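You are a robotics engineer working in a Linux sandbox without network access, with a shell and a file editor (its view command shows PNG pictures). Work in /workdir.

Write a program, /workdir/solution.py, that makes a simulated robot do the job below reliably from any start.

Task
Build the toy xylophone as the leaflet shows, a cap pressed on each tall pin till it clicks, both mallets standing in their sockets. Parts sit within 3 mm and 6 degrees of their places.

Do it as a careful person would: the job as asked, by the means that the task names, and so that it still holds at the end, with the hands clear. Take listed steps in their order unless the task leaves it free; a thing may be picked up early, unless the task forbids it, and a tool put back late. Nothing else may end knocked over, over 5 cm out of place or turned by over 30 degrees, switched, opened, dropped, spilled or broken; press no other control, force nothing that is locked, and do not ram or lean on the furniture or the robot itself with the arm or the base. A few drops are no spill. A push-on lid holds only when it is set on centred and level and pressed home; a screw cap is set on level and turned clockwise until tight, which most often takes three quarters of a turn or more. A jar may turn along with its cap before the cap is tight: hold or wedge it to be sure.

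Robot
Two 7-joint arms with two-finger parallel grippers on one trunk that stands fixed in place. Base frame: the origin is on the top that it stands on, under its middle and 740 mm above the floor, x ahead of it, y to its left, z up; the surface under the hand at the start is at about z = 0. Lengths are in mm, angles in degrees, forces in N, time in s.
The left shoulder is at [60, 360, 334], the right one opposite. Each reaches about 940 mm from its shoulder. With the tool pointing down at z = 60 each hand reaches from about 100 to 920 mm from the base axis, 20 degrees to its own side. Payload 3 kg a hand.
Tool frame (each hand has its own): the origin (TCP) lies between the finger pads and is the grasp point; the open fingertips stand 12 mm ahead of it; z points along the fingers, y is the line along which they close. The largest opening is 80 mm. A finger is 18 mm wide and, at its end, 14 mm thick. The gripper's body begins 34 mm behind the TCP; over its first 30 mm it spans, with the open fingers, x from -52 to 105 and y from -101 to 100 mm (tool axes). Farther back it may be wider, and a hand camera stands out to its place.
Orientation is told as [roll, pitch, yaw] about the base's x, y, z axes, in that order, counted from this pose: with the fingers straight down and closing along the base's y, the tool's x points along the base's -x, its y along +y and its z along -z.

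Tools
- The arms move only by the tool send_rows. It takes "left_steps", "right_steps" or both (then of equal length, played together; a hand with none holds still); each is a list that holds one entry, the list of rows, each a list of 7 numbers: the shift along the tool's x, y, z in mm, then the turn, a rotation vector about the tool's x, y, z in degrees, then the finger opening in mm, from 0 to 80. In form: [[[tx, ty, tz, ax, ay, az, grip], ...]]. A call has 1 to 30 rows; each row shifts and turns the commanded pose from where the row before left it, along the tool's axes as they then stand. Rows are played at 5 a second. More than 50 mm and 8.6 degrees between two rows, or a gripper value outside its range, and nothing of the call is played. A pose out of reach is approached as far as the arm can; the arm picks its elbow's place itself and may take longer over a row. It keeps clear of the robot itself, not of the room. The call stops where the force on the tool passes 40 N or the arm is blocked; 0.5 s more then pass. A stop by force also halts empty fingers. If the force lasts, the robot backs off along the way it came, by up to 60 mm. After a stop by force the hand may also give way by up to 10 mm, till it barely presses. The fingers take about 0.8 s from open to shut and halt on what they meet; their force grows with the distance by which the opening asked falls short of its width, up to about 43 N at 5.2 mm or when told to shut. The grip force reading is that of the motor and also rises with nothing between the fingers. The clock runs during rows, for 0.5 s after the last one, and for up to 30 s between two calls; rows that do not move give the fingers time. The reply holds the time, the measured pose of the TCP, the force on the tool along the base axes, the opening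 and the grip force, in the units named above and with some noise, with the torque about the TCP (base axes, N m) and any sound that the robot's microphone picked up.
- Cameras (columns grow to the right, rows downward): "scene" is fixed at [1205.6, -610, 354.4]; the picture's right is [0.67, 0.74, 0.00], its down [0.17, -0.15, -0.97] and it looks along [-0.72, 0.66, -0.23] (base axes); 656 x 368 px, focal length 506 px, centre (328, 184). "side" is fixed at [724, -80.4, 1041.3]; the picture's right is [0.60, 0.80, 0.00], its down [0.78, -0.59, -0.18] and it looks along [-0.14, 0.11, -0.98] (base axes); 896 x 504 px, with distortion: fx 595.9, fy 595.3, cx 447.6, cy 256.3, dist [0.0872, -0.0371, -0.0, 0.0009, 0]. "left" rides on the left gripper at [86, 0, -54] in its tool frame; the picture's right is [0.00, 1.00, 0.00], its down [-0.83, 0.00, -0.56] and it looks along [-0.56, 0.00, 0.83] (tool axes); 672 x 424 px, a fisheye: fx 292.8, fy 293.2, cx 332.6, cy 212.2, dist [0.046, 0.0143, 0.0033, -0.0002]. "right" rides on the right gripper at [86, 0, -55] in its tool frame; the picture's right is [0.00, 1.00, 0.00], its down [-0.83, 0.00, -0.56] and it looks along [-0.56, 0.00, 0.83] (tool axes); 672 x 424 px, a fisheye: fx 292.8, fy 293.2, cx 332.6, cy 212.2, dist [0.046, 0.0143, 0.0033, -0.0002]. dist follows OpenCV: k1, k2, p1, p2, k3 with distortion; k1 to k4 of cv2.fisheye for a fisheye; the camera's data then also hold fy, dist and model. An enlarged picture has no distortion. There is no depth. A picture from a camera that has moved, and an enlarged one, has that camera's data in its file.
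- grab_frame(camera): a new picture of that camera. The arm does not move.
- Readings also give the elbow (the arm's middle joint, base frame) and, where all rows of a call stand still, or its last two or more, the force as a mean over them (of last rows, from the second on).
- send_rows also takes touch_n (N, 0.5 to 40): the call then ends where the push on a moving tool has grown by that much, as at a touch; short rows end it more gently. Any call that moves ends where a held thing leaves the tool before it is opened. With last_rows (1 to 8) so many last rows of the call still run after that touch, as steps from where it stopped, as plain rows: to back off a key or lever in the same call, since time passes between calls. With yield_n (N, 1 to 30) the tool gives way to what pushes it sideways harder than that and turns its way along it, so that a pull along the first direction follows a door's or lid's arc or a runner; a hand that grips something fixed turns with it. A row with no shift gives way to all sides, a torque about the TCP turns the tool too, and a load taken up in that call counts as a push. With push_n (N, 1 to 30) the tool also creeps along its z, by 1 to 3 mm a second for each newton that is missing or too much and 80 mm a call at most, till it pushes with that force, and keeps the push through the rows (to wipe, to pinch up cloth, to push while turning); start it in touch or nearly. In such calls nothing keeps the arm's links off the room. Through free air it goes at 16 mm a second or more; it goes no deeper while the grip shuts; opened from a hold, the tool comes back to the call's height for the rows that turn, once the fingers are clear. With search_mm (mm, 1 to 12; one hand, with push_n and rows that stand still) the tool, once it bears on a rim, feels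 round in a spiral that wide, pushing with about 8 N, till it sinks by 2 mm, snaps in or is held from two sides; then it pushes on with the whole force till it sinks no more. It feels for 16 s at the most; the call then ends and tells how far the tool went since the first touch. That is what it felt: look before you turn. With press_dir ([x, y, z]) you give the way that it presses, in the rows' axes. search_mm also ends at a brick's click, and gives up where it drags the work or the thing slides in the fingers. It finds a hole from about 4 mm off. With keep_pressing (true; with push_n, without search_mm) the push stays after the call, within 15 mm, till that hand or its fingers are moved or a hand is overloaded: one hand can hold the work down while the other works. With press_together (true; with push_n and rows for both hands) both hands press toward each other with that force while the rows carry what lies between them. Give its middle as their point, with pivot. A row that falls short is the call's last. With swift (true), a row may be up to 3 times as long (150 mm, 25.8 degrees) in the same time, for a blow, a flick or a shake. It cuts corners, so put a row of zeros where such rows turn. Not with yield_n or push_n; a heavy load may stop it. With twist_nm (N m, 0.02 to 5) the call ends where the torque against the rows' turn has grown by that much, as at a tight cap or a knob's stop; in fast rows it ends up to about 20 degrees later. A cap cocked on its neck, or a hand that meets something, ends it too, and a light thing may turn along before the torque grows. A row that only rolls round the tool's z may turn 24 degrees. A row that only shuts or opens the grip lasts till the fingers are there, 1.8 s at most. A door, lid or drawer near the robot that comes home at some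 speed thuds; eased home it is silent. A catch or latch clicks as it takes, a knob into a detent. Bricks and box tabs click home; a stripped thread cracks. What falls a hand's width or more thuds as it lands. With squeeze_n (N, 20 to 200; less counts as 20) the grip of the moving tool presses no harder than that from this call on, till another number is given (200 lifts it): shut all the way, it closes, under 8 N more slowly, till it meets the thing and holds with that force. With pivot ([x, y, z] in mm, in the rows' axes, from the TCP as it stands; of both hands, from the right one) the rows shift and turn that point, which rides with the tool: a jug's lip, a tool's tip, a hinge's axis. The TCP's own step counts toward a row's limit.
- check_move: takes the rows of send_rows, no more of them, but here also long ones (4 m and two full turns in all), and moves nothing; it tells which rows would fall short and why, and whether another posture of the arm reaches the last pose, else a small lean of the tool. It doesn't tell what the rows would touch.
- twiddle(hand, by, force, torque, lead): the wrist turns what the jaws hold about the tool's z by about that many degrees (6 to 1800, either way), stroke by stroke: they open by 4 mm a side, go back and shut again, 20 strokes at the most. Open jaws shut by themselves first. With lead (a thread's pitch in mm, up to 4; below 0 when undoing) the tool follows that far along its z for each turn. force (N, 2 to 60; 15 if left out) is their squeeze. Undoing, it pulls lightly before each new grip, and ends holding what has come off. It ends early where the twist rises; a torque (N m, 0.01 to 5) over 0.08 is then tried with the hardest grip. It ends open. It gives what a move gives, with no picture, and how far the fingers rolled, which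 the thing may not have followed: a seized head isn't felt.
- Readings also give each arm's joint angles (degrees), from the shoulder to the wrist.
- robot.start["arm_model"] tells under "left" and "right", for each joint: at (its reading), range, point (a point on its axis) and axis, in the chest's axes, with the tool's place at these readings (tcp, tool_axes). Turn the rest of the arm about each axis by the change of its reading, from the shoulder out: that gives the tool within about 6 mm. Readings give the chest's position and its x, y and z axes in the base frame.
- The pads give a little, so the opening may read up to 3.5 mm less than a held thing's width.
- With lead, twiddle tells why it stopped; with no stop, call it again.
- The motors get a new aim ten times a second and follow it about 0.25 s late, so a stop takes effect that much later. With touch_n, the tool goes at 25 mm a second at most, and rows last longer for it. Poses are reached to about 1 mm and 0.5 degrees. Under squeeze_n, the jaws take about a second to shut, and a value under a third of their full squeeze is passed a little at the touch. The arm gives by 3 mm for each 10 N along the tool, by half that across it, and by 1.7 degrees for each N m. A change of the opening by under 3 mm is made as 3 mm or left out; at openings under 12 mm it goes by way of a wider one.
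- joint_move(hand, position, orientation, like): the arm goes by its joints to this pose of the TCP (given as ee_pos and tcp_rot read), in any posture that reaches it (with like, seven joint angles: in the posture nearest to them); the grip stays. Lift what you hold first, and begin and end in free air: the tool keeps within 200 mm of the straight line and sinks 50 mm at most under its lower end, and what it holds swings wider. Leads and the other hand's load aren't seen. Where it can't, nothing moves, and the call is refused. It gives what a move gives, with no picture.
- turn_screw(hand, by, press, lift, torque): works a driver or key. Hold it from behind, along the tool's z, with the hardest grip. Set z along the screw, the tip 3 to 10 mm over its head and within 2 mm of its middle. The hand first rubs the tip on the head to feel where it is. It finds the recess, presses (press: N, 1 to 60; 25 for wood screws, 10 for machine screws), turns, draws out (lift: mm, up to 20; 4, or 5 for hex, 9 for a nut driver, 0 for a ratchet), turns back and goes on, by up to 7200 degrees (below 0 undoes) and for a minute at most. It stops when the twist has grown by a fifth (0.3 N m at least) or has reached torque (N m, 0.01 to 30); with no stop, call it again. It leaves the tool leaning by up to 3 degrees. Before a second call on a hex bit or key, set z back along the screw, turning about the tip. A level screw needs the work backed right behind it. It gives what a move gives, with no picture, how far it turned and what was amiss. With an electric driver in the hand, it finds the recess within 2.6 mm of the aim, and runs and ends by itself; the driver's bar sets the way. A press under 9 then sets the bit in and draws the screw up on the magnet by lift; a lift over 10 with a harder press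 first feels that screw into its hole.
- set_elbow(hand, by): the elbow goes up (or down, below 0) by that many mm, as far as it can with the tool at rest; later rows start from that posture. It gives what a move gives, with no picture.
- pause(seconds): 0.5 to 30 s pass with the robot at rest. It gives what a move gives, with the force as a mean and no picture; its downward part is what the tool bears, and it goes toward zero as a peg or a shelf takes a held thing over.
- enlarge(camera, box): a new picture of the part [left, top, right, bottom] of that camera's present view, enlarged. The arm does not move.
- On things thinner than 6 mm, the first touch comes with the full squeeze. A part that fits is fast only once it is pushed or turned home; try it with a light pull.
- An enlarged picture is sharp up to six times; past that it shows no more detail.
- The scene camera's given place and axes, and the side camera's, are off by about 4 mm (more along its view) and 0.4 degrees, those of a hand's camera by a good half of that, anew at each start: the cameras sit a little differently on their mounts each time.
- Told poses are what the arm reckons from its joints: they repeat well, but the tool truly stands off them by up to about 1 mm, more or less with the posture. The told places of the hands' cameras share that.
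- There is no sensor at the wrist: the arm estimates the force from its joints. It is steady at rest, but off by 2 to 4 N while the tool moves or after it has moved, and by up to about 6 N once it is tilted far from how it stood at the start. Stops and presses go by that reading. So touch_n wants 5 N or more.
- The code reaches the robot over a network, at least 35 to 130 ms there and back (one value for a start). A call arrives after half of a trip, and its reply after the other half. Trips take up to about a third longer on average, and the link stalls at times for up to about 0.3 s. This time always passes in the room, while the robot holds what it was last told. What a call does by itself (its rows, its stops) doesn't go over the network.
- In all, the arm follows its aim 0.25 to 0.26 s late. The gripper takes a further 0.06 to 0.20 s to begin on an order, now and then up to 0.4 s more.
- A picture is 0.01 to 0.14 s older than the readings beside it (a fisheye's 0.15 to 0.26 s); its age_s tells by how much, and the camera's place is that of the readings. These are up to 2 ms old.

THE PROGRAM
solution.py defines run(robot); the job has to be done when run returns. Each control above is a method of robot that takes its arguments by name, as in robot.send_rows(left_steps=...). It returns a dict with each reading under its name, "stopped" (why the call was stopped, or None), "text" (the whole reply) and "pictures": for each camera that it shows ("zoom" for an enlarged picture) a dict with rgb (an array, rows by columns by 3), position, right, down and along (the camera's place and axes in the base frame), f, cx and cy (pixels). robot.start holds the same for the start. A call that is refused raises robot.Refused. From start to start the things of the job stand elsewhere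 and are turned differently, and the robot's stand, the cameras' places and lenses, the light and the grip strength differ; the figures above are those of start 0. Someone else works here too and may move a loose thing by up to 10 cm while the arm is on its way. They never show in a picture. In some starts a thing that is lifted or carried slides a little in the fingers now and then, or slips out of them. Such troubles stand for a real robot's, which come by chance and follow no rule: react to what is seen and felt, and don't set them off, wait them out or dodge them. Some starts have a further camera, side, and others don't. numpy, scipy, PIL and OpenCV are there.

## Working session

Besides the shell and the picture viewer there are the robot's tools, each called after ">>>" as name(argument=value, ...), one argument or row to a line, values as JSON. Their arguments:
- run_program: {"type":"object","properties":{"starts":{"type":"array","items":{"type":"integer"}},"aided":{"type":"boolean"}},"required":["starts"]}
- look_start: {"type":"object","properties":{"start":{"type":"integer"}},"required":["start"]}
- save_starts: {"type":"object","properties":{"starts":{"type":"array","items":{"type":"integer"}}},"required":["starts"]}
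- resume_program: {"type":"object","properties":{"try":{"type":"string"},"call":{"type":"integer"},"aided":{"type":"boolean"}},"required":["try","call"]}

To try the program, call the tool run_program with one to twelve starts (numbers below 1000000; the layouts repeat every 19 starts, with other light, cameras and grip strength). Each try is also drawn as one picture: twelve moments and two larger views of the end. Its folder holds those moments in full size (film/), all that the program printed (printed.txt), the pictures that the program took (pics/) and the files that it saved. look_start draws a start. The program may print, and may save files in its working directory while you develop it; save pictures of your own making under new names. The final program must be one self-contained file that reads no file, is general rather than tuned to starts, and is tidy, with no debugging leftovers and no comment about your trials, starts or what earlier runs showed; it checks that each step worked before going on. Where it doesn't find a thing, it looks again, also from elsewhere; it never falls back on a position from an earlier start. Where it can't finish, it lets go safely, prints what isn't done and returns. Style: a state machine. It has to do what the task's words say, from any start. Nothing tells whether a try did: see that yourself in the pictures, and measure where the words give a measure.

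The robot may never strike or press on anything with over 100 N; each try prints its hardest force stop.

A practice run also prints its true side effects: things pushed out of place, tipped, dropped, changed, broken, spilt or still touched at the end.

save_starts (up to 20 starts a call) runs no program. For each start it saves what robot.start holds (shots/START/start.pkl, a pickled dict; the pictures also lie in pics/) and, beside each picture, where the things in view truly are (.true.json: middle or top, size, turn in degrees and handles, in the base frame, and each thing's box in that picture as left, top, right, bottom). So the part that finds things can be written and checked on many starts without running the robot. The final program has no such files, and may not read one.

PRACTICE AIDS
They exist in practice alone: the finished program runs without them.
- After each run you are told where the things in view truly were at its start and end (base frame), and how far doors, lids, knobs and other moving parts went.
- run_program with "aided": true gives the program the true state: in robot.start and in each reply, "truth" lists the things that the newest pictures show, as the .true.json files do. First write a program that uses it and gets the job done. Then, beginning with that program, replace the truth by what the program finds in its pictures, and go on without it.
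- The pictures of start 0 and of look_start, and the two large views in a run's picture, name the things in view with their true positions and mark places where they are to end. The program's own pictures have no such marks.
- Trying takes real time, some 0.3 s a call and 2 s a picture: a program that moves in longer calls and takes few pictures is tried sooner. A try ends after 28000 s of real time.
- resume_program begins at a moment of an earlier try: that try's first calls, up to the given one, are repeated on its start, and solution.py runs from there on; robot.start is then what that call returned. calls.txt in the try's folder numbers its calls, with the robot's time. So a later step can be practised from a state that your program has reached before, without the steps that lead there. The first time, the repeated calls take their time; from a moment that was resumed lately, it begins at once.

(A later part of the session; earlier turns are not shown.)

```bash
cd /workdir; cat src/h_builder.py
```

```text
# ---------------------------------------------------------------- the state machine

WORK_AREA = (400.0, 0.0), 440.0
OUTLOOKS = [("left", (430, 270, 400, -90)), ("right", (450, -290, 400, 90)), ("right", (560, -60, 380, 150)),
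            ("left", (560, 120, 380, -150)), ("left", (480, 100, 380, 0)), ("right", (480, -150, 380, 0)),
            ("left", (450, 100, 380, 60)), ("right", (450, -200, 380, -70))]
HOVER, LOW_LOOK, WIDE, VIEW_ROOM = 85.0, 28.0, 50.0, 20.0
MOST_TROUBLES, MOST_SET_DOWNS = 12, 10


class Builder:
    """Each state is a method that does its work and returns the next state, or None at the end."""

    def __init__(self, robot):
        self.arms = [Arm(robot, name, self.take_readings) for name in ("left", "right")]
        self.scene = Scene()
        self.planner = Planner(self.scene, self.arms)
        self.step = self.way = self.last_seen = None
        self.arm, self.has_fallen = self.arms[0], False
        self.troubles = self.troubles_in_hold = self.inspections = 0

    def run(self):
        state = self.survey
        while state:
            try:
                state = state()
            except Trouble as trouble:
                state = self.after(trouble)
        for step in self.scene.steps:
            if not step.done:
                print("Not done:", step.words)

    # ---- helpers

    def take_readings(self, reply):
        for arm in self.arms:
            arm.read(reply)

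    def route(self, arm, goal, then, free):
        """A clear path to `goal` from which the poses `then` can be reached as well, or None."""
        onward = [pose for a, b in zip([goal, *then], then) for pose in arm.path(a, b)[1:]]
        for path in itertools.islice(self.planner.routes(arm, goal, free), 3):
            verdict = arm.rehearse(path + onward)
            if "fall short" not in verdict:
                return path
            if "no clear posture" in verdict or (onward and "fall short" not in arm.rehearse(path)):
                break
        return None

    def travel(self, arm, goal, then=(), free=0.0):
        """Takes a hand to a pose that has `free` mm of room. Returns False, without moving, if there is no way."""
        path = self.route(arm, goal, then, free)
        if path:
            arm.follow(path)
            arm.raise_elbow()
            if arm.pose.distance(goal) > 4:
                arm.move(goal)
        return bool(path)

    def engage(self, arm):
        """Makes `arm` the working arm and moves the other out of its way."""
        self.arm, other = arm, self.planner.other(arm)
        if other.pose.distance(other.park) > 20 and not self.travel(other, other.park):
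            raise Trouble(f"the {other.name} arm finds no way to stand aside")

    def outlooks(self):
        """Yields views of the whole table from one place after another."""
        for name, place in OUTLOOKS:
            self.engage(next(arm for arm in self.arms if arm.name == name))
            self.arm.asked = 80.0
            if self.travel(self.arm, pointing_down(*place), free=VIEW_ROOM):
                yield self.arm.look()

    def views_of(self, point, heights=(130, 190, 130, 190)):
        """Yields views of a place on the table by the working arm, from several sides."""
        arm = self.arm
        arm.asked = arm.asked if arm.part else 80.0
        outward = (np.asarray(point) - arm.shoulder) * (1, 1, 0)
        spot = arm.shoulder + unit(outward) * np.clip(np.linalg.norm(outward), 380, 640)
        turns = (-75, -25, 25, 75) if arm.side * heading(outward) < 0 else (75, 25, -25, -75)
        for height, by in zip(heights, turns):
            for more in (0, 60, 160):
                if self.travel(arm, pointing_down(*spot[:2], height + more, heading(outward) + by - 15 * arm.side), free=VIEW_ROOM):
                    yield arm.look()
                    break

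    def candidates(self):
        return [part for part in self.scene.loose if part.like(self.step.part)]

    def held_covers(self, arm):
        return [solid.at(arm.held_pose()) for solid in arm.part.solids if solid.layer != MARK] if arm.part else []

    @staticmethod
    def measure_grip(arm):
        """Sees how the part sits between the fingers now. Returns whether that shows well enough to seat it."""
        pose = arm.held_pose()
        if isinstance(arm.part, Cap):
            pose = Pose(pose.p, axes(arm.pose.R[:, 0], pose.R[:, 2]))
        seen = arm.part.find_in_hand(arm.look_closely(), pose)
        if seen.support > 0.5:
            arm.grip = seen.pose.inverse @ arm.pose
        return seen.merit >= arm.part.least_held

    @staticmethod
    def measure_offer(giver, taker):
        """Sees, with the taker's camera, how the offered mallet sits in the giver's hand. Returns whether it was seen."""
        view, covers = taker.look_closely(), [solid.at(giver.pose) for solid in hand_solids(giver.opening)]
        pose, pinch = giver.held_pose(), giver.pose.nudged(z=4.5)
        starts = [pinch.nudged(x=shift, ry=swing) @ pinch.inverse @ pose
                  for shift, swing in [(0, 0), (-14, 0), (14, 0), *((0, side * by) for by in (10, 20, 32, 45) for side in (-1, 1))]]
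        ball = best_fit(fit([view], [Mallet.ball], start, (9, 1, 9, 0, 0, 0), (8, 4, 2, 1)) for start in starts)
        if ball.quality < 0.5:
            return False
        start = Pose(ball.pose.p, axes(pose.R[:, 1], pinch.p - ball.pose.p) @ axes((0, 1, 0), (1, 0, 0)).T)
        giver.grip = fit([view], Mallet.solids, start, (3, 1, 3, 0, 3, 0.5), (3, 1.5, 1), covers).pose.inverse @ giver.pose
        return True

    def frame_views(self):
        """Yields views in each of which the frame has just been measured: from where the hand is, then from around it."""
        arm, scene = self.arm, self.scene
        view = arm.look()
        if scene.track_frame([view], self.held_covers(arm)):
            yield view
        for view in self.views_of(scene.frame.p, (240,) * 4):
            if scene.track_frame([view], self.held_covers(arm)) or scene.refind_frame(view, self.held_covers(arm)):
                yield view

    def tick_off(self):
        self.step.done, self.last_seen, self.has_fallen = True, None, False
        return self.choose

    def lay_down(self, arm):
        """Lays the held part on a free place of the table. Returns whether there was one.

        A mallet that hangs by its ball is stood on its end and tipped over, turning between the fingers.
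        """
        for way in itertools.islice(self.planner.set_downs(arm, self.step), 12):
            descent = [way.tool.raised(by) for by in steps(10, 60, 15)[::-1]]
            if arm.holds_by_end():
                arc = [(1 - np.cos(t)) * way.part.pose.R[:, 0] + np.sin(t) * UP for t in np.radians(steps(4, 60, 5)[::-1])]
                descent = [Pose(way.tool.p + STICK_END * shift, way.tool.R) for shift in [arc[0] + 0.15 * UP, *arc]]
            if self.travel(arm, descent[0], [way.tool]):
                arm.follow([arm.pose, *descent[1:]])
                if arm.feel(way.tool, 6) > 2.5:
                    arm.feel(way.tool, 8)
                way.part.doubtful = arm.part.examined or self.troubles_in_hold > 0
                arm.let_go(way.opening)
                self.scene.loose.append(way.part)
                self.retreat(arm, HOVER)
                return True
        return False

    def retreat(self, arm, by):
        arm.move(arm.pose.raised(min(by, 15)), 8)
        arm.move(arm.pose.raised(by - 15))

    # ---- states: getting to know the table

    def survey(self):
        """Finds the leaflet's stand and the frame."""
        for arm in self.arms:
            arm.move(arm.pose.at_height(400))
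        views, leaflets, frames = [], [], []
        for view in self.outlooks():
            views.append(view)
            leaflets += filter(None, [self.scene.find_leaflet(view, *WORK_AREA)])
            self.scene.leaflet = best_fit(leaflets).pose if leaflets else None
            frames += filter(None, [self.scene.find_frame(view, *WORK_AREA)])
            if len(views) >= 3 and leaflets and frames:
                break
        if not frames:
            print("The frame is nowhere to be seen.")
            return self.finish
        self.scene.frame = best_fit(frames).pose
        self.scene.note_table(self.scene.frame(frame_cloud()))
        if self.scene.leaflet:
            self.scene.note_table(self.scene.leaflet(box((0,), (-LEAFLET_WIDTH / 2, LEAFLET_WIDTH / 2), (0,))))
        self.scene.scan(views[0], *WORK_AREA)
        return self.calibrate

    def calibrate(self):
        """Learns where each camera truly sits on its hand from views of the frame, which must keep still meanwhile."""
        scene = self.scene
        for arm in sorted(self.arms, key=lambda arm: arm is not self.arm):
            self.engage(arm)
            views = list(self.views_of(scene.frame.p))
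            seen = scene.fit_with_mount(views) if len(views) > 2 else None
            if not seen or seen.merit < max(0.76 - 0.04 * self.troubles, 0.62):
                raise Trouble(f"the {arm.name} camera's views of the frame do not agree")
            scene.frame, arm.mount = seen.pose, arm.mount @ seen.mount
            views = [view.remounted(seen.mount) for view in views]
            if scene.leaflet:
                near = fit(views, [leaflet_solid()], scene.leaflet, (10, 3, 0, 0, 0, 2), (12, 6, 3, 2))
                scene.leaflet = near.pose if near.quality > 0.6 and near.length > 200 else scene.leaflet
        return self.choose

    # ---- states: fetching a part

    def choose(self):
        """Takes the next step of the leaflet and brings a hand over a part for it, first one that lies on other things."""
        self.step = next((s for s in self.scene.steps if not s.done), None)
        if not self.step:
            return self.inspect
        if self.has_fallen:
            return self.search_fallen
        if not self.candidates():
            return self.search
        if any(part.doubtful for part in self.candidates()):
            return self.examine
        groups = [part for part in self.candidates() if part.pose.p[2] > RAIL_TOP], self.candidates()
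        for self.way in (way for parts in groups for way in itertools.islice(self.planner.pickups(self.step, parts), 300)):
            self.engage(self.way.arm)
            self.arm.asked = WIDE
            if self.travel(self.arm, self.way.tool.raised(HOVER), [self.way.tool]):
                return self.aim
        self.scene.loose = [part for part in self.scene.loose if not part.like(self.step.part)]
        raise Trouble(f"no hand gets at the {self.step.part.name}")

    def search(self):
        """Looks for a part that is not where it was: first nearby, then over the whole table."""
        if self.last_seen is not None:
            for view in self.views_of(self.last_seen, (220,) * 4):
                self.scene.scan(view, self.last_seen, 220)
                if self.candidates():
                    return self.choose
        for view in self.outlooks():
            self.scene.scan(view, *WORK_AREA)
            if self.candidates():
                return self.choose
        return self.search_fallen

    def search_fallen(self):
        """Looks for a part that may lie anyhow, on the table or on other things: nearby, about the frame, then everywhere."""
        scene, kind, self.has_fallen = self.scene, self.step.part, False
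        wanted = sum(not step.done and step.part.like(kind) for step in scene.steps)
        squares = [(place, 220) for place in (self.last_seen, scene.frame.p) if place is not None] + [(WORK_AREA[0], 520)]
        for place, half in squares:
            if half < 300:
                self.engage(self.planner.onlooker(place))
            views = list(self.views_of(place, (220,) * 4) if half < 300 else itertools.islice(self.outlooks(), 4))
            any(scene.track_frame([view]) or scene.refind_frame(view, ()) for view in views)
            for view in views:
                scene.scan(view, place, half)
            for part in scene.find_fallen(kind, views, place, half):
                part.doubtful = True
            if len(self.candidates()) >= wanted:
                break
        if not self.candidates():
            print(f"No {kind.name} is to be seen.")
            return self.finish
        return self.choose

    def examine(self):
        """Looks closely from four sides at a doubtful part, to learn how it lies."""
        scene, part = self.scene, next(part for part in self.candidates() if part.doubtful)
        place, small = part.pose.p, isinstance(part, Cap)
        self.engage(self.planner.onlooker(place))
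        views = [self.arm.zoom_in(view, place) if small else view
                 for view in self.views_of(place, (place[2] + (105 if small else 135),) * 4)]
        scene.forget(part)
        self.last_seen, found = place, scene.find_fallen(part, views, place, 30 if small else 70)
        if not found:
            raise Trouble(f"no {part.name} is to be made out where one seemed to be")
        for part in found:
            part.examined = True
            if part.pose.distance(scene.frame @ self.step.seat) < 3:
                scene.forget(part)
                self.step.placed = True
        return self.check_seat if self.step.placed else self.choose

    def aim(self):
        """Looks at the part and its neighbours from above and settles on a grip."""
        self.last_seen = self.way.part.pose.p
        seen = self.scene.scan(self.arm.look(), self.last_seen, 130)
        near = [part for part in self.candidates() if part in seen and np.linalg.norm(part.pose.p - self.last_seen) < 15]
        if not near:
            self.scene.forget(self.way.part)
            raise Trouble(f"the {self.step.part.name} is not where it was")
        for way in self.planner.pickups(self.step, near):
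            if way.arm is self.arm and self.travel(self.arm, way.tool.raised(HOVER), [way.tool]):
                self.way = way
                return self.grasp
        raise Trouble(f"the {self.arm.name} hand finds no grip on the {self.step.part.name}")

    def grasp(self):
        """Looks once more from just above the part, then takes it and lifts it. If that fails, the part is in doubt."""
        arm, way, part = self.arm, self.way, self.way.part
        arm.asked = way.opening
        arm.move(way.tool.backed(LOW_LOOK), 20)
        view = arm.look_closely() if isinstance(part, Cap) else arm.look()
        freedom, spans = ((1.5, 1.5, 1.5, 0, 0, 0), (3, 1.5, 1)) if part.examined else (part.on_table, (5, 3, 1.5, 1))
        seen = fit([view], part.solids + part.details, part.pose, freedom, spans)
        part.doubtful = True
        if seen.merit < (0.4 if part.examined else part.least_merit):
            raise Trouble(f"the {part.name} does not lie between the fingers as it should")
        sight = seen.pose.p - view.camera.p
        seen.pose.p += sight * (part.pose.p[2] - seen.pose.p[2]) / sight[2]
        tool, part.pose = seen.pose @ part.pose.inverse @ way.tool, seen.pose
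        for shift in (0, 1, -1):
            arm.settle(tool.nudged(y=shift).backed(14))
            if arm.feel(tool.nudged(y=shift), 7) < 2.5:
                break
        else:
            raise Trouble(f"a finger touched something beside the {part.name}")
        if not arm.close_on(part.width_at(way.grip)):
            raise Trouble(f"the fingers did not close on the {part.name}")
        grip = part.pose.inverse @ arm.pose
        arm.part, arm.grip = part, Pose(grip.p - grip.R[:, 1] * (grip.p @ grip.R[:, 1]), grip.R)
        self.scene.forget(part)
        self.troubles_in_hold = 0
        arm.heard.clear()
        self.retreat(arm, 70)
        return self.deliver

    def deliver(self):
        """Decides where the held part goes: to its seat, to the other hand, or on the table for a better grip."""
        arm, step = self.arm, self.step
        if self.troubles_in_hold >= 4:
            return self.set_down
        if arm.holds_by_end():
            return self.seat_mallet
        if not isinstance(arm.part, Mallet) and angle_between(arm.grip.R[:, 2], -UP) < 44:
            self.measure_grip(arm)
        self.planner.refresh()
        ideal = min(self.planner.onward_cost(a, step, step.part.grips()[0][0]) for a in self.arms)
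        cost = self.planner.onward_cost(arm, step, arm.grip)
        if cost == np.inf or cost > ideal + RELAY_COST + 5:
            return self.set_down
        return {Bar: self.seat_bar, Cap: self.seat_cap, Mallet: self.hand_over}[type(arm.part)]

    def set_down(self):
        """Lays the held part on the table, to take it up anew."""
        if not self.lay_down(self.arm):
            raise Trouble(f"there is no place to set the {self.arm.part.name} down")
        self.step.set_downs += 1
        return self.choose if self.step.set_downs < MOST_SET_DOWNS else self.finish

    # ---- states: seating a part

    def line_up(self, lift):
        """Brings the held part `lift` above its seat, by what the camera shows of both. Returns the way in, or None."""
        arm, step = self.arm, self.step
        self.planner.refresh()
        for way in self.planner.seating(arm, step, arm.grip)[:12]:
            if self.travel(arm, way.tool.raised(lift + 10), [way.tool]):
                break
        else:
            return None
        self.way, self.last_seen = way, way.tool.p
        target = self.scene.frame.inverse @ way.tool @ arm.grip.inverse
        for _ in range(4):
            if not self.measure_grip(arm):
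                raise Trouble(f"the {arm.part.name} is not to be made out between the fingers")
            hover = arm.pose
            if not next(self.frame_views(), None):
                raise Trouble("the frame is not to be seen")
            before, way.tool = way.tool, self.scene.frame @ target @ arm.grip
            self.planner.refresh()
            if way.tool.distance(before) > 30 or self.planner.cost(arm, way.tool, way.opening) == np.inf:
                break
            if arm.pose.distance(hover) > 5 and not self.travel(arm, way.tool.raised(lift + 10)):
                break
            if way.tool.distance(before) < 3 and angle_between(way.tool.R[:, 2], before.R[:, 2]) < 2:
                arm.settle(way.tool.raised(lift))
                return way
            arm.move(way.tool.raised(lift + 10), 10)
        raise Trouble(f"the {arm.part.name} and its seat do not keep still")

    def leave_at_seat(self, opening):
        self.arm.let_go(opening)
        self.step.placed = True
        self.retreat(self.arm, 60)
        return self.check_seat

    def seat_bar(self):
        """Threads the bar on its two pins and lets it slide down the last few mm, where the fingers have no room."""
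        arm = self.arm
        lift = TALL_PIN_TOP + 2.5 - (RAIL_TOP + BAR_HEIGHT / 2 - fingertip_height(arm.grip) + 0.8)
        way = self.line_up(lift)
        if not way:
            return self.set_down
        if arm.feel(way.tool, 8) > 8 and self.step.troubles:
            arm.press(8, search_mm=3)
        if arm.held_pose().p[2] - BAR_HEIGHT / 2 > SHORT_PIN_TOP - 3.5:
            raise Trouble(f"the {arm.part.name} stands on a pin")
        self.measure_grip(arm)
        if arm.held_pose()(arm.part.holes)[:, 2].max() - BAR_HEIGHT > SHORT_PIN_TOP - 1:
            raise Trouble(f"a pin has tilted the {arm.part.name} between the fingers")
        return self.leave_at_seat(way.opening)

    def seat_cap(self):
        """Puts the cap on its pin and presses as hard as it can without sliding through the fingers."""
        arm = self.arm
        way = self.line_up(TALL_PIN_TOP + 2.5 - (CAP_SEAT - CAP_HEIGHT / 2))
        if not way:
            return self.set_down
        arm.feel(way.tool, 8)
        if 5 < arm.height_over(way.tool) < 8:
            arm.press(14)
        if arm.height_over(way.tool) > 5 and not arm.heard_click():
            arm.press(10, search_mm=3)
        if arm.height_over(way.tool) > 5 and not arm.heard_click():
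            raise Trouble("the cap stands on its pin's tip")
        if not arm.heard_click():
            arm.press(18)
        return self.leave_at_seat(way.opening)

    def hand_over(self):
        """One hand offers the mallet by its stick, the other takes it by the ball."""
        giver, taker, part = self.arm, self.planner.other(self.arm), self.arm.part
        for pose in self.planner.hand_overs(giver)[:8]:
            if self.travel(giver, pose @ giver.grip):
                break
        else:
            raise Trouble("the mallet cannot be offered")
        self.last_seen, taker.asked = pose.p, TAKER_OPENING
        away = self.planner.taking(pose).nudged(z=-70)
        if not self.travel(taker, away):
            raise Trouble("the other hand does not get to the mallet")
        for back in (25, 0):
            if not self.measure_offer(giver, taker) or self.planner.passing_room(giver.grip) < 2:
                taker.move(away)
                raise Trouble("the mallet's ball is not free to be taken")
            taker.move(self.planner.taking(giver.held_pose()).nudged(z=-back), 12)
        taker.move(self.planner.taking(giver.held_pose()), 12)
        if not taker.close_on(2 * BALL_RADIUS):
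            taker.move(taker.pose.nudged(z=-70))
            raise Trouble("the fingers did not close on the ball")
        taker.part, taker.grip = part, giver.held_pose().inverse @ taker.pose
        self.arm = taker
        giver.let_go(30)
        giver.move(giver.pose.nudged(z=-25), 10)
        giver.move(giver.pose.nudged(z=-45).raised(20))
        self.engage(taker)
        return self.seat_mallet

    def seat_mallet(self):
        """Lowers the mallet into its socket till it stands on the bottom."""
        arm = self.arm
        self.measure_grip(arm)
        way = self.line_up(SOCKET_TOP + 4 - PLATE_TOP)
        if not way:
            raise Trouble("the socket is out of reach")
        if arm.feel(way.tool.raised(-2), 7) > 15 and self.step.troubles:
            arm.press(8, search_mm=5)
        if arm.height_over(way.tool) > 6:
            raise Trouble("the mallet stands on its socket's rim")
        return self.leave_at_seat(way.opening + 6)

    # ---- states: making sure

    def check_seat(self):
        """Looks, if need be from several sides, whether the part is where it was left."""
        step = self.step
        for view in self.frame_views():
            offsets = step.part.offsets(view, self.scene.frame @ step.seat, step.part.least_seated)
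            if offsets is None:
                continue
            if isinstance(step.part, Bar) and offsets[:, 2].max() > 2:
                return self.level_bar
            if isinstance(step.part, Cap) and not self.arm.heard_click():
                return self.click_cap
            return self.tick_off()
        step.placed, self.has_fallen = False, True
        raise Trouble(f"the {step.part.name} did not stay in its place")

    def push_with_fingertips(self, height, force):
        """Presses on the part that should stand `height` tall at its seat. Returns by how much it stays higher."""
        arm = self.arm
        top = self.scene.frame(self.step.seat.p) + height / 2 * UP
        tool = Pose(top + FINGER_TIP * UP, axes(self.way.tool.R[:, 0], -UP))
        arm.asked = 0.0
        if not self.travel(arm, tool.raised(45), [tool]):
            raise Trouble(f"the fingertips do not get at the {self.step.part.name}")
        arm.settle(tool.raised(14))
        arm.feel(tool.raised(-1), 7)
        arm.feel(arm.pose.raised(-24), force, 1.2)
        left = arm.height_over(tool)
        self.retreat(arm, 65)
        arm.set_fingers(WIDE)
        return left

    def level_bar(self):
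        """Presses down a bar that looks high, and feels its height."""
        if self.push_with_fingertips(BAR_HEIGHT, 10) > 2:
            raise Trouble(f"the {self.step.part.name} hangs on its pins")
        return self.tick_off()

    def click_cap(self):
        """Presses with the shut fingers on a cap that has not yet clicked."""
        for force in (25, 31):
            left = self.push_with_fingertips(CAP_HEIGHT, force)
            if self.arm.heard_click():
                return self.check_seat
            next(self.frame_views(), None)
        if left > 1:
            raise Trouble("the cap does not go down")
        print("No click was heard from", self.step.words)
        return self.tick_off()

    # ---- states: trouble and the end

    def after(self, trouble):
        """Counts a trouble and chooses between trying again and giving up."""
        print("Trouble:", trouble)
        counter = self.step or self
        counter.troubles += 1
        self.troubles_in_hold += 1
        if counter.troubles > MOST_TROUBLES + 3:
            return None
        return self.finish if counter.troubles > MOST_TROUBLES else self.recover

    def recover(self):
        """Gets the hands into free air and takes up the work where it stands."""
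        for arm in self.arms:
            if arm.has_lost_part():
                self.step.placed = bool(np.linalg.norm((arm.pose.p - self.scene.frame(self.step.seat.p))[:2]) < 60)
                self.last_seen, self.has_fallen = arm.pose.p, True
                arm.let_go(0)
            clear_height = 205 if arm.holds_by_end() else 95
            if arm.pose.p[2] < clear_height - 15:
                self.retreat(arm, clear_height - arm.pose.p[2])
        if not self.step:
            return self.survey
        self.engage(self.arm)
        if self.arm.part:
            return self.deliver
        if self.step.placed and not self.step.done:
            return self.check_seat
        self.arm.set_fingers(WIDE)
        self.scene.scan(self.arm.look(), self.arm.pose.p, 160)
        return self.choose

    def inspect(self):
        """Looks over the finished xylophone from several sides, and takes up again any step whose part is not there."""
        unseen, self.inspections = list(self.scene.steps), self.inspections + 1
        for view in self.frame_views():
            unseen = [step for step in unseen if step.part.offsets(view, self.scene.frame @ step.seat, 0.5) is None]
            if not unseen:
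                return self.finish
        for step in unseen:
            step.done = step.placed = False
        return self.choose if self.inspections < 3 else self.finish

    def finish(self):
        """Puts down whatever is still held and takes both hands away."""
        for arm in sorted(self.arms, key=lambda arm: arm is not self.arm):
            if arm.has_lost_part():
                arm.let_go(0)
            if arm.part and not self.lay_down(arm):
                arm.feel(arm.pose.at_height(0), 7, 5)
                arm.let_go(arm.opening + 12)
                self.retreat(arm, HOVER)
            arm.asked = 80.0
            self.travel(arm, arm.park)
        return None


def run(robot):
    Builder(robot).run()
```

```bash
cd /workdir; cat src/a_geometry.py src/b_kit.py src/f_arm.py
```

```text
"""Builds the toy xylophone: eight bars on their pins, a cap on each tall pin, two mallets in their sockets.

Lengths are in mm and angles in degrees. The parts are found with the hand cameras alone.
"""
import copy
import heapq
import itertools
from dataclasses import dataclass, replace

import cv2
import numpy as np
from scipy.spatial import ConvexHull, cKDTree
from scipy.spatial.transform import Rotation

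# ---------------------------------------------------------------- geometry

UP = np.array([0.0, 0.0, 1.0])


def unit(v):
    v = np.asarray(v, float)
    return v / (np.linalg.norm(v, axis=-1, keepdims=True) + 1e-12)


def turn(x=0.0, y=0.0, z=0.0):
    """The rotation matrix of a rotation vector."""
    return cv2.Rodrigues(np.radians([x, y, z], dtype=float))[0]


def turn_of(matrix):
    """The rotation vector of a rotation matrix."""
    return Rotation.from_matrix(matrix).as_rotvec(degrees=True)


def heading(v):
    return float(np.degrees(np.arctan2(v[1], v[0])))


def angle_between(a, b):
    return float(np.degrees(np.arccos(np.clip(unit(a) @ unit(b), -1, 1))))


def wrap(angle):
    return (angle + 180) % 360 - 180


class Pose:
    """A rigid placement. `a @ b` chains two of them, `a(points)` maps points out of its frame."""

    def __init__(self, p=(0, 0, 0), R=np.eye(3)):
        self.p, self.R = np.array(p, float), np.array(R, float)

    def __matmul__(self, other):
        return Pose(self(other.p), self.R @ other.R)

    def __call__(self, points):
        return np.asarray(points, float) @ self.R.T + self.p

    @property
    def inverse(self):
        return Pose(-self.p @ self.R, self.R.T)

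    @property
    def yaw(self):
        return heading(self.R[:, 0])

    def nudged(self, x=0.0, y=0.0, z=0.0, rx=0.0, ry=0.0, rz=0.0):
        """Shifted along and turned about its own axes."""
        return self @ Pose((x, y, z), turn(rx, ry, rz))

    def raised(self, by):
        return Pose(self.p + by * UP, self.R)

    def at_height(self, z):
        return self.raised(z - self.p[2])

    def backed(self, by):
        """A tool pose drawn back as nearly upwards as can be without moving across its fingers."""
        return Pose(self.p + by * unit(UP - self.R[:, 1] * self.R[2, 1]), self.R)

    def distance(self, other):
        return float(np.linalg.norm(self.p - other.p))

    def near(self, other, distance, angle):
        return self.distance(other) < distance and np.linalg.norm(turn_of(self.R.T @ other.R)) < angle


def upright(x, y, z, yaw):
    return Pose((x, y, z), turn(z=yaw))


def axes(x, z):
    """The rotation with this z axis and with its x axis as near to `x` as can be."""
    z = unit(z)
    y = unit(np.cross(z, x))
    return np.column_stack([np.cross(y, z), y, z])


def box(xs, ys, zs):
    return np.array(list(itertools.product(xs, ys, zs)), float)


def lathe(*rings, centre=(0, 0), sides=32):
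    """Points on circles about the z axis, each given as (radius, height)."""
    t = np.linspace(0, 2 * np.pi, sides, endpoint=False)
    return np.vstack([np.column_stack([centre[0] + r * np.cos(t), centre[1] + r * np.sin(t), np.full(sides, z)])
                      for r, z in rings])


def steps(low, high, spacing):
    return np.linspace(low, high, int(np.ceil((high - low) / spacing)) + 1)


def box_gap(points, boxes):
    """The least distance of any point from any box; below 0 if one lies inside."""
    low, high = np.array(boxes, float).transpose(2, 0, 1)
    near = points[((points > low.min(0) - 30) & (points < high.max(0) + 30)).all(1)]
    outside = np.maximum(low - near[:, None], near[:, None] - high)
    gaps = np.linalg.norm(np.maximum(outside, 0), axis=-1) + np.minimum(outside.max(-1), 0)
    return float(gaps.min(initial=30))


def lowest(pose, boxes):
    """The height of the lowest corner of boxes that are given in the axes of `pose`."""
    ranges = np.array(boxes, float) * pose.R[2][:, None]
    return float(pose.p[2] + ranges.min(2).sum(1).min())


# ---------------------------------------------------------------- the shapes of the kit

BARS = dict(red=150.0, orange=141.6, yellow=133.6, green=129.8, teal=122.6, blue=115.7, purple=109.2, pink=106.1)
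BAR_WIDTH, BAR_HEIGHT, HOLE_RADIUS, HOLE_AT = 23.0, 10.0, 3.35, 0.276
CAP_RADIUS, CAP_HEIGHT, CAP_SEAT = 8.0, 15.0, 49.0
BALL_RADIUS, STICK_RADIUS, STICK_END, MALLET_SLOPE = 14.0, 6.0, 134.0, 3.4
PLATE_TOP, RAIL_TOP, TALL_PIN_TOP, SHORT_PIN_TOP, SLOT_PITCH = 12.0, 30.0, 51.0, 45.0, 37.0
SOCKETS, SOCKET_TOP = ((85.0, 72.2), (130.0, 72.2)), 37.0
LEAFLET_WIDTH, LEAFLET_HEIGHT, LEAFLET_SET_BACK, STAND_DEPTH = 426.0, 268.0, 143.0, 200.0

MARK, ABOVE, BODY, BELOW, BOTTOM = range(5)


@dataclass
class Solid:
    """A convex piece of a thing and how it stands out in a picture. It hides pieces of later layers, unless it is a mark."""
    points: np.ndarray
    look: str
    layer: int = BODY

    def at(self, pose):
        return Solid(pose(self.points), self.look, self.layer)

    def faces(self, eye):
        """A mark lies on a thing's top or bottom and shows from that side only."""
        return self.layer != MARK or np.sign(self.points[0, 2]) * unit(eye - self.points[0])[2] > 0.15


def pin_place(colour):
    """Where a bar's tall pin stands in the frame's axes; its short pin stands at minus that y."""
    return (list(BARS).index(colour) - 3.5) * SLOT_PITCH, HOLE_AT * BARS[colour]


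def rail_solids():
    """The felt strips. The frame's origin is on the table; its x points to the short bars, its y to the sockets."""
    return [Solid(np.array([(x, side * (35.25 - 0.048 * x) + y, z)
                            for x, y, z in box((-146, 146), (-8, 8), (RAIL_TOP - 1.8, RAIL_TOP))]), "felt", BOTTOM)
            for side in (-1, 1)]


def bore_solid(number):
    return Solid(lathe((6.3, SOCKET_TOP - 1), centre=SOCKETS[number]), "hole", BOTTOM)


def pin_solids(colour, through_bar):
    """The tall and the short pin of a bar."""
    (x, y), foot = pin_place(colour), RAIL_TOP + BAR_HEIGHT * through_bar
    return [Solid(lathe((2.75, foot), (2.75, top - 3), (1.4, top), centre=(x, side * y), sides=16), "plain",
                  ABOVE if through_bar else BELOW)
            for side, top in ((1, TALL_PIN_TOP), (-1, SHORT_PIN_TOP))]


def frame_cloud():
    """Points on the upper side of the bare frame."""
    plate = [(x, y, PLATE_TOP) for x in steps(-155, 155, 8) for y in steps(-85, 85, 12)]
    rails = [(x, side * (35.25 - 0.048 * x) + y, RAIL_TOP) for x in steps(-148, 148, 6) for y in (-8, 8) for side in (-1, 1)]
    pins = [pin.points[::4] for colour in BARS for pin in pin_solids(colour, False)]
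    return np.vstack([plate, rails, *pins, *(lathe((10.5, SOCKET_TOP), centre=c, sides=12) for c in SOCKETS)])


def slope_cloud(foot, spacing, rim=0.0):
    """Points on the slope from a line on the table at x = `foot` up to the leaflet's upper edge.

    The stand's origin is in the middle of the leaflet's lower edge; its x points towards the reader.
    """
    return np.array([(np.interp(z, (0, LEAFLET_HEIGHT), (foot, -LEAFLET_SET_BACK)), y, z) for z in steps(0, LEAFLET_HEIGHT, spacing)
                     for y in steps(-LEAFLET_WIDTH / 2 - rim, LEAFLET_WIDTH / 2 + rim, spacing)])


def leaflet_solid():
    return Solid(slope_cloud(0, 1000), "grey")


def stand_solid():
    """The wedge that the leaflet and its stand fill, with a rim."""
    return Solid(np.vstack([slope_cloud(foot, 1000, 15) for foot in (0, -STAND_DEPTH - 20)]), "grey")


def stand_cloud():
    return np.vstack([slope_cloud(0, 12) + (6, 0, 0), slope_cloud(-STAND_DEPTH, 30)])


# ---------------------------------------------------------------- the shape of the robot

DOWN = turn(y=180)
ROBOT_FOOT = Solid(lathe((70, 0), (70, 70)), "grey")
FINGER_TIP, FINGER_HALF_WIDTH, FINGER_THICKNESS = 12.0, 9.0, 14.2
HAND_BOXES = [((-21, 21), (-100, 100), (-48, -35)), ((-32, 32), (-103, 103), (-110, -46)),
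              ((-52, -30), (-19, 19), (-72, -34)), ((30, 110), (-22, 22), (-90, -47))]


def pointing_down(x, y, z, yaw):
    return Pose((x, y, z), turn(z=yaw) @ DOWN)


def finger_boxes(opening):
    """The fingers as (x, y, z) ranges in the tool's axes, the two tips first."""
    return [((-half, half), sorted((side * opening / 2, side * (opening / 2 + thickness))), zs)
            for half, thickness, zs in ((FINGER_HALF_WIDTH, FINGER_THICKNESS, (0, FINGER_TIP)), (10, 17, (-8, 0)), (11, 27, (-36, -8)))
            for side in (-1, 1)]


def hand_solids(opening):
    """What the hand hides in a picture, in the tool's axes."""
    finger = np.vstack([box((-10, 10), (0, 15), (12.5, -6)), box((-12, 12), (2, 29), (-22, -40))]) + (0, opening / 2, 0)
    body = np.vstack([box(*ranges) for ranges in HAND_BOXES[:2]])
    return [Solid(points, "plain") for points in (finger, finger * (1, -1, 1), body)]


def fingertip_height(tool):
    return float(tool(box((-FINGER_HALF_WIDTH, FINGER_HALF_WIDTH), (0,), (FINGER_TIP,)))[:, 2].min())


def tool_over(x, tips, yaw, pitch):
    """A tool pose in a part's axes that has its lowest fingertip corner at the height `tips`."""
    tool = pointing_down(x, 0, 0, yaw).nudged(ry=pitch)
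    return tool.raised(tips - fingertip_height(tool))


# ---------------------------------------------------------------- the arms

UPPER_ARM, FOREARM, WRIST_OFFSET, WRIST_BACK = 326.6, 392.8, 88.0, 207.0
ROW_SHIFT, ROW_TURN, MOST_ROWS = 40.0, 8.0, 30
CLOSE_UP = (186, 80, 486, 380)


class Trouble(Exception):
    """Something did not go as meant; the state machine recovers and tries again."""


class Arm:
    """One arm with its hand and camera. Every move starts from the pose that was last measured."""

    def __init__(self, robot, name, report):
        self.robot, self.name, self.report = robot, name, report
        self.side = 1 if name == "left" else -1
        self.shoulder = np.add(robot.start["chest position"], robot.start["arm_model"][name]["point"][0])
        self.park = pointing_down(380, 620 * self.side, 450, 30 * self.side)
        self.mount, self.heard, self.bumps = Pose(), [], []
        self.part = self.grip = None
        self.read(robot.start)
        self.asked = float(np.clip(self.opening, 0, 80))

    def read(self, reply):
        spin = Rotation.from_euler("xyz", reply[f"{self.name}_tcp_rot"], degrees=True).as_matrix()
        self.pose = Pose(reply[f"{self.name}_ee_pos"], spin @ DOWN)
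        self.opening, self.elbow = reply[f"{self.name}_grip_width"], np.array(reply[f"{self.name}_elbow"])

    def held_pose(self):
        return self.pose @ self.grip.inverse

    def has_lost_part(self):
        return self.part is not None and self.opening < 6

    def holds_by_end(self):
        """Whether a mallet hangs from the hand, along the fingers."""
        return isinstance(self.part, Mallet) and self.part.hangs(self.grip)

    def height_over(self, tool):
        return float(self.pose.p[2] - tool.p[2])

    def heard_click(self):
        return any("snap" in sound or "click" in sound for sound in self.heard)

    def shuns(self, tool):
        return any(bump.near(tool, 20, 10) for bump in self.bumps)

    def posture(self, tool):
        """Elbow, wrist and the last joint's angle for a tool pose, with the elbow up."""
        z, outward = tool.R[:, 2], unit((tool.p - self.shoulder) * (1, 1, 0))
        forearm = outward
        for _ in range(3):
            offset = unit(forearm - z * (forearm @ z))
            wrist = tool.p - WRIST_BACK * z - WRIST_OFFSET * offset
            reach, line = np.linalg.norm(wrist - self.shoulder), unit(wrist - self.shoulder)
            along = (UPPER_ARM ** 2 - FOREARM ** 2 + reach ** 2) / (2 * reach)
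            elbow = self.shoulder + along * line + np.sqrt(max(UPPER_ARM ** 2 - along ** 2, 0)) * unit(UP - line * line[2])
            forearm = unit(wrist - elbow) + 0.4 * outward
        return elbow, wrist, wrap(self.side * heading(-offset @ tool.R) + 45) - 45

    def stretch(self, tool):
        return float(np.linalg.norm(self.posture(tool)[1] - self.shoulder))

    def eased(self, tool):
        """The nearest pose that points straight down, well away from the shoulder."""
        outward = (tool.p - self.shoulder) * (1, 1, 0)
        return Pose(tool.p + unit(outward) * max(380 - np.linalg.norm(outward), 0), axes(tool.R[:, 0], -UP))

    def path(self, start, goal, via=(), spacing=ROW_SHIFT):
        """Poses a row apart, through the points `via`, turning the way round that the last joint allows."""
        axis = np.cross(start.R[:, 2], goal.R[:, 2])
        swing = unit(axis) * angle_between(start.R[:, 2], goal.R[:, 2])
        twist = heading(((turn(*swing) @ start.R).T @ goal.R)[:, 0])
        sweep = wrap(heading(goal.p - self.shoulder) - heading(start.p - self.shoulder))
        meant = -sweep - self.side * (self.posture(goal)[2] - self.posture(start)[2])
        twist += 360 * round((meant - twist) / 360)
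        corners = np.array([start.p, *via, goal.p])
        ends = np.cumsum([0, *np.linalg.norm(np.diff(corners, axis=0), axis=1) + 1e-6])
        count = int(np.ceil(max(ends[-1] / spacing, (abs(twist) + np.linalg.norm(swing)) / ROW_TURN)))
        return [Pose([np.interp(t * ends[-1], ends, c) for c in corners.T], turn(*swing * t) @ start.R @ turn(z=twist * t))
                for t in np.linspace(0, 1, count + 1)]

    @staticmethod
    def rows(path, opening):
        moves = [a.inverse @ b for a, b in zip(path, path[1:])]
        return [[*map(float, move.p), *map(float, turn_of(move.R)), float(opening)] for move in moves]

    def rehearse(self, path):
        """What the robot says of a path: whether it reaches every pose without meeting itself."""
        path = [path[i] for i in np.unique(np.linspace(0, len(path) - 1, MOST_ROWS).round().astype(int))]
        return self.robot.check_move(**{f"{self.name}_steps": [self.rows(path, self.asked)]})["text"]

    def send(self, rows, **options):
        """Plays rows and returns why they were stopped, if they were."""
        for first in range(0, len(rows), MOST_ROWS):
            reply = self.robot.send_rows(**{f"{self.name}_steps": [rows[first:first + MOST_ROWS]]}, **options)
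            self.report(reply)
            self.heard += [line for line in reply["text"].splitlines() if line.startswith("heard")]
            if self.has_lost_part():
                raise Trouble(f"the {self.part.name} is no longer in the {self.name} hand")
            if reply["stopped"]:
                return reply["stopped"]
        return None

    def rest(self, count):
        return [[0.0] * 6 + [self.asked]] * count

    def follow(self, path):
        """Plays a path. Where something stops the hand, it goes a little way back and shuns that place from then on."""
        stopped = self.send(self.rows(path, self.asked) + self.rest(1))
        if stopped:
            self.bumps.append(self.pose)
            reached = int(np.argmin([pose.distance(self.pose) + np.linalg.norm(turn_of(pose.R.T @ self.pose.R)) for pose in path]))
            self.send(self.rows(self.path(self.pose, path[max(reached - 3, 0)], spacing=15), self.asked))
            raise Trouble(stopped)

    def move(self, goal, spacing=ROW_SHIFT):
        self.follow(self.path(self.pose, goal, spacing=spacing))

    def settle(self, goal):
        """Comes down on a pose in shrinking steps, each of which corrects the one before."""
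        for above in (4.0, 1.5):
            if self.pose.p[2] > goal.p[2] + above:
                self.move(goal.backed(above), 12)
        for _ in range(4):
            self.move(goal, 12)
            error = goal.inverse @ self.pose
            if np.abs(error.p[:2]).max() < 0.35 and np.abs(turn_of(error.R)).max() < 0.3:
                return
        if self.pose.distance(goal) > 2.5:
            raise Trouble("the hand does not get to its place")

    def feel(self, goal, force, spacing=3.0):
        """Goes slowly to a pose unless it meets this force, and then eases off. Returns the distance that is left."""
        self.send(self.rows(self.path(self.pose, goal, spacing=spacing), self.asked), touch_n=force)
        return float((goal.p - self.pose.p) @ self.pose.R[:, 2])

    def press(self, force, **options):
        self.send(self.rest(5), push_n=force, press_dir=[float(v) for v in -UP @ self.pose.R], **options)

    def set_fingers(self, opening):
        self.asked = float(opening)
        self.send(self.rest(2))

    def close_on(self, width):
        """Shuts the fingers. Returns whether something of this width is between them; if not, they open again."""
        before = self.asked
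        self.set_fingers(0)
        held = width - 4.5 < self.opening < width + 1
        if not held:
            self.set_fingers(before)
        return held

    def let_go(self, opening):
        self.part = self.grip = None
        self.set_fingers(opening)

    def raise_elbow(self):
        if np.linalg.norm(self.elbow - self.posture(self.pose)[0]) > 50:
            self.report(self.robot.set_elbow(hand=self.name, by=150))

    def look(self):
        return View(self.robot.grab_frame(camera=self.name)["pictures"][self.name], self.pose, self.opening, self.mount)

    def look_closely(self, window=CLOSE_UP):
        reply = self.robot.enlarge(camera=self.name, box=[int(v) for v in window])
        return View(reply["pictures"]["zoom"], self.pose, self.opening, self.mount)

    def zoom_in(self, view, place):
        """A close-up of a place in the view that was just taken."""
        half = min(36 * view.focal[0] / np.linalg.norm(place - view.camera.p), 150)
        middle = np.clip(view.pixels(place), half, np.subtract(view.clear.shape[::-1], half))
        return self.look_closely([*(middle - half), *(middle + half)])
```

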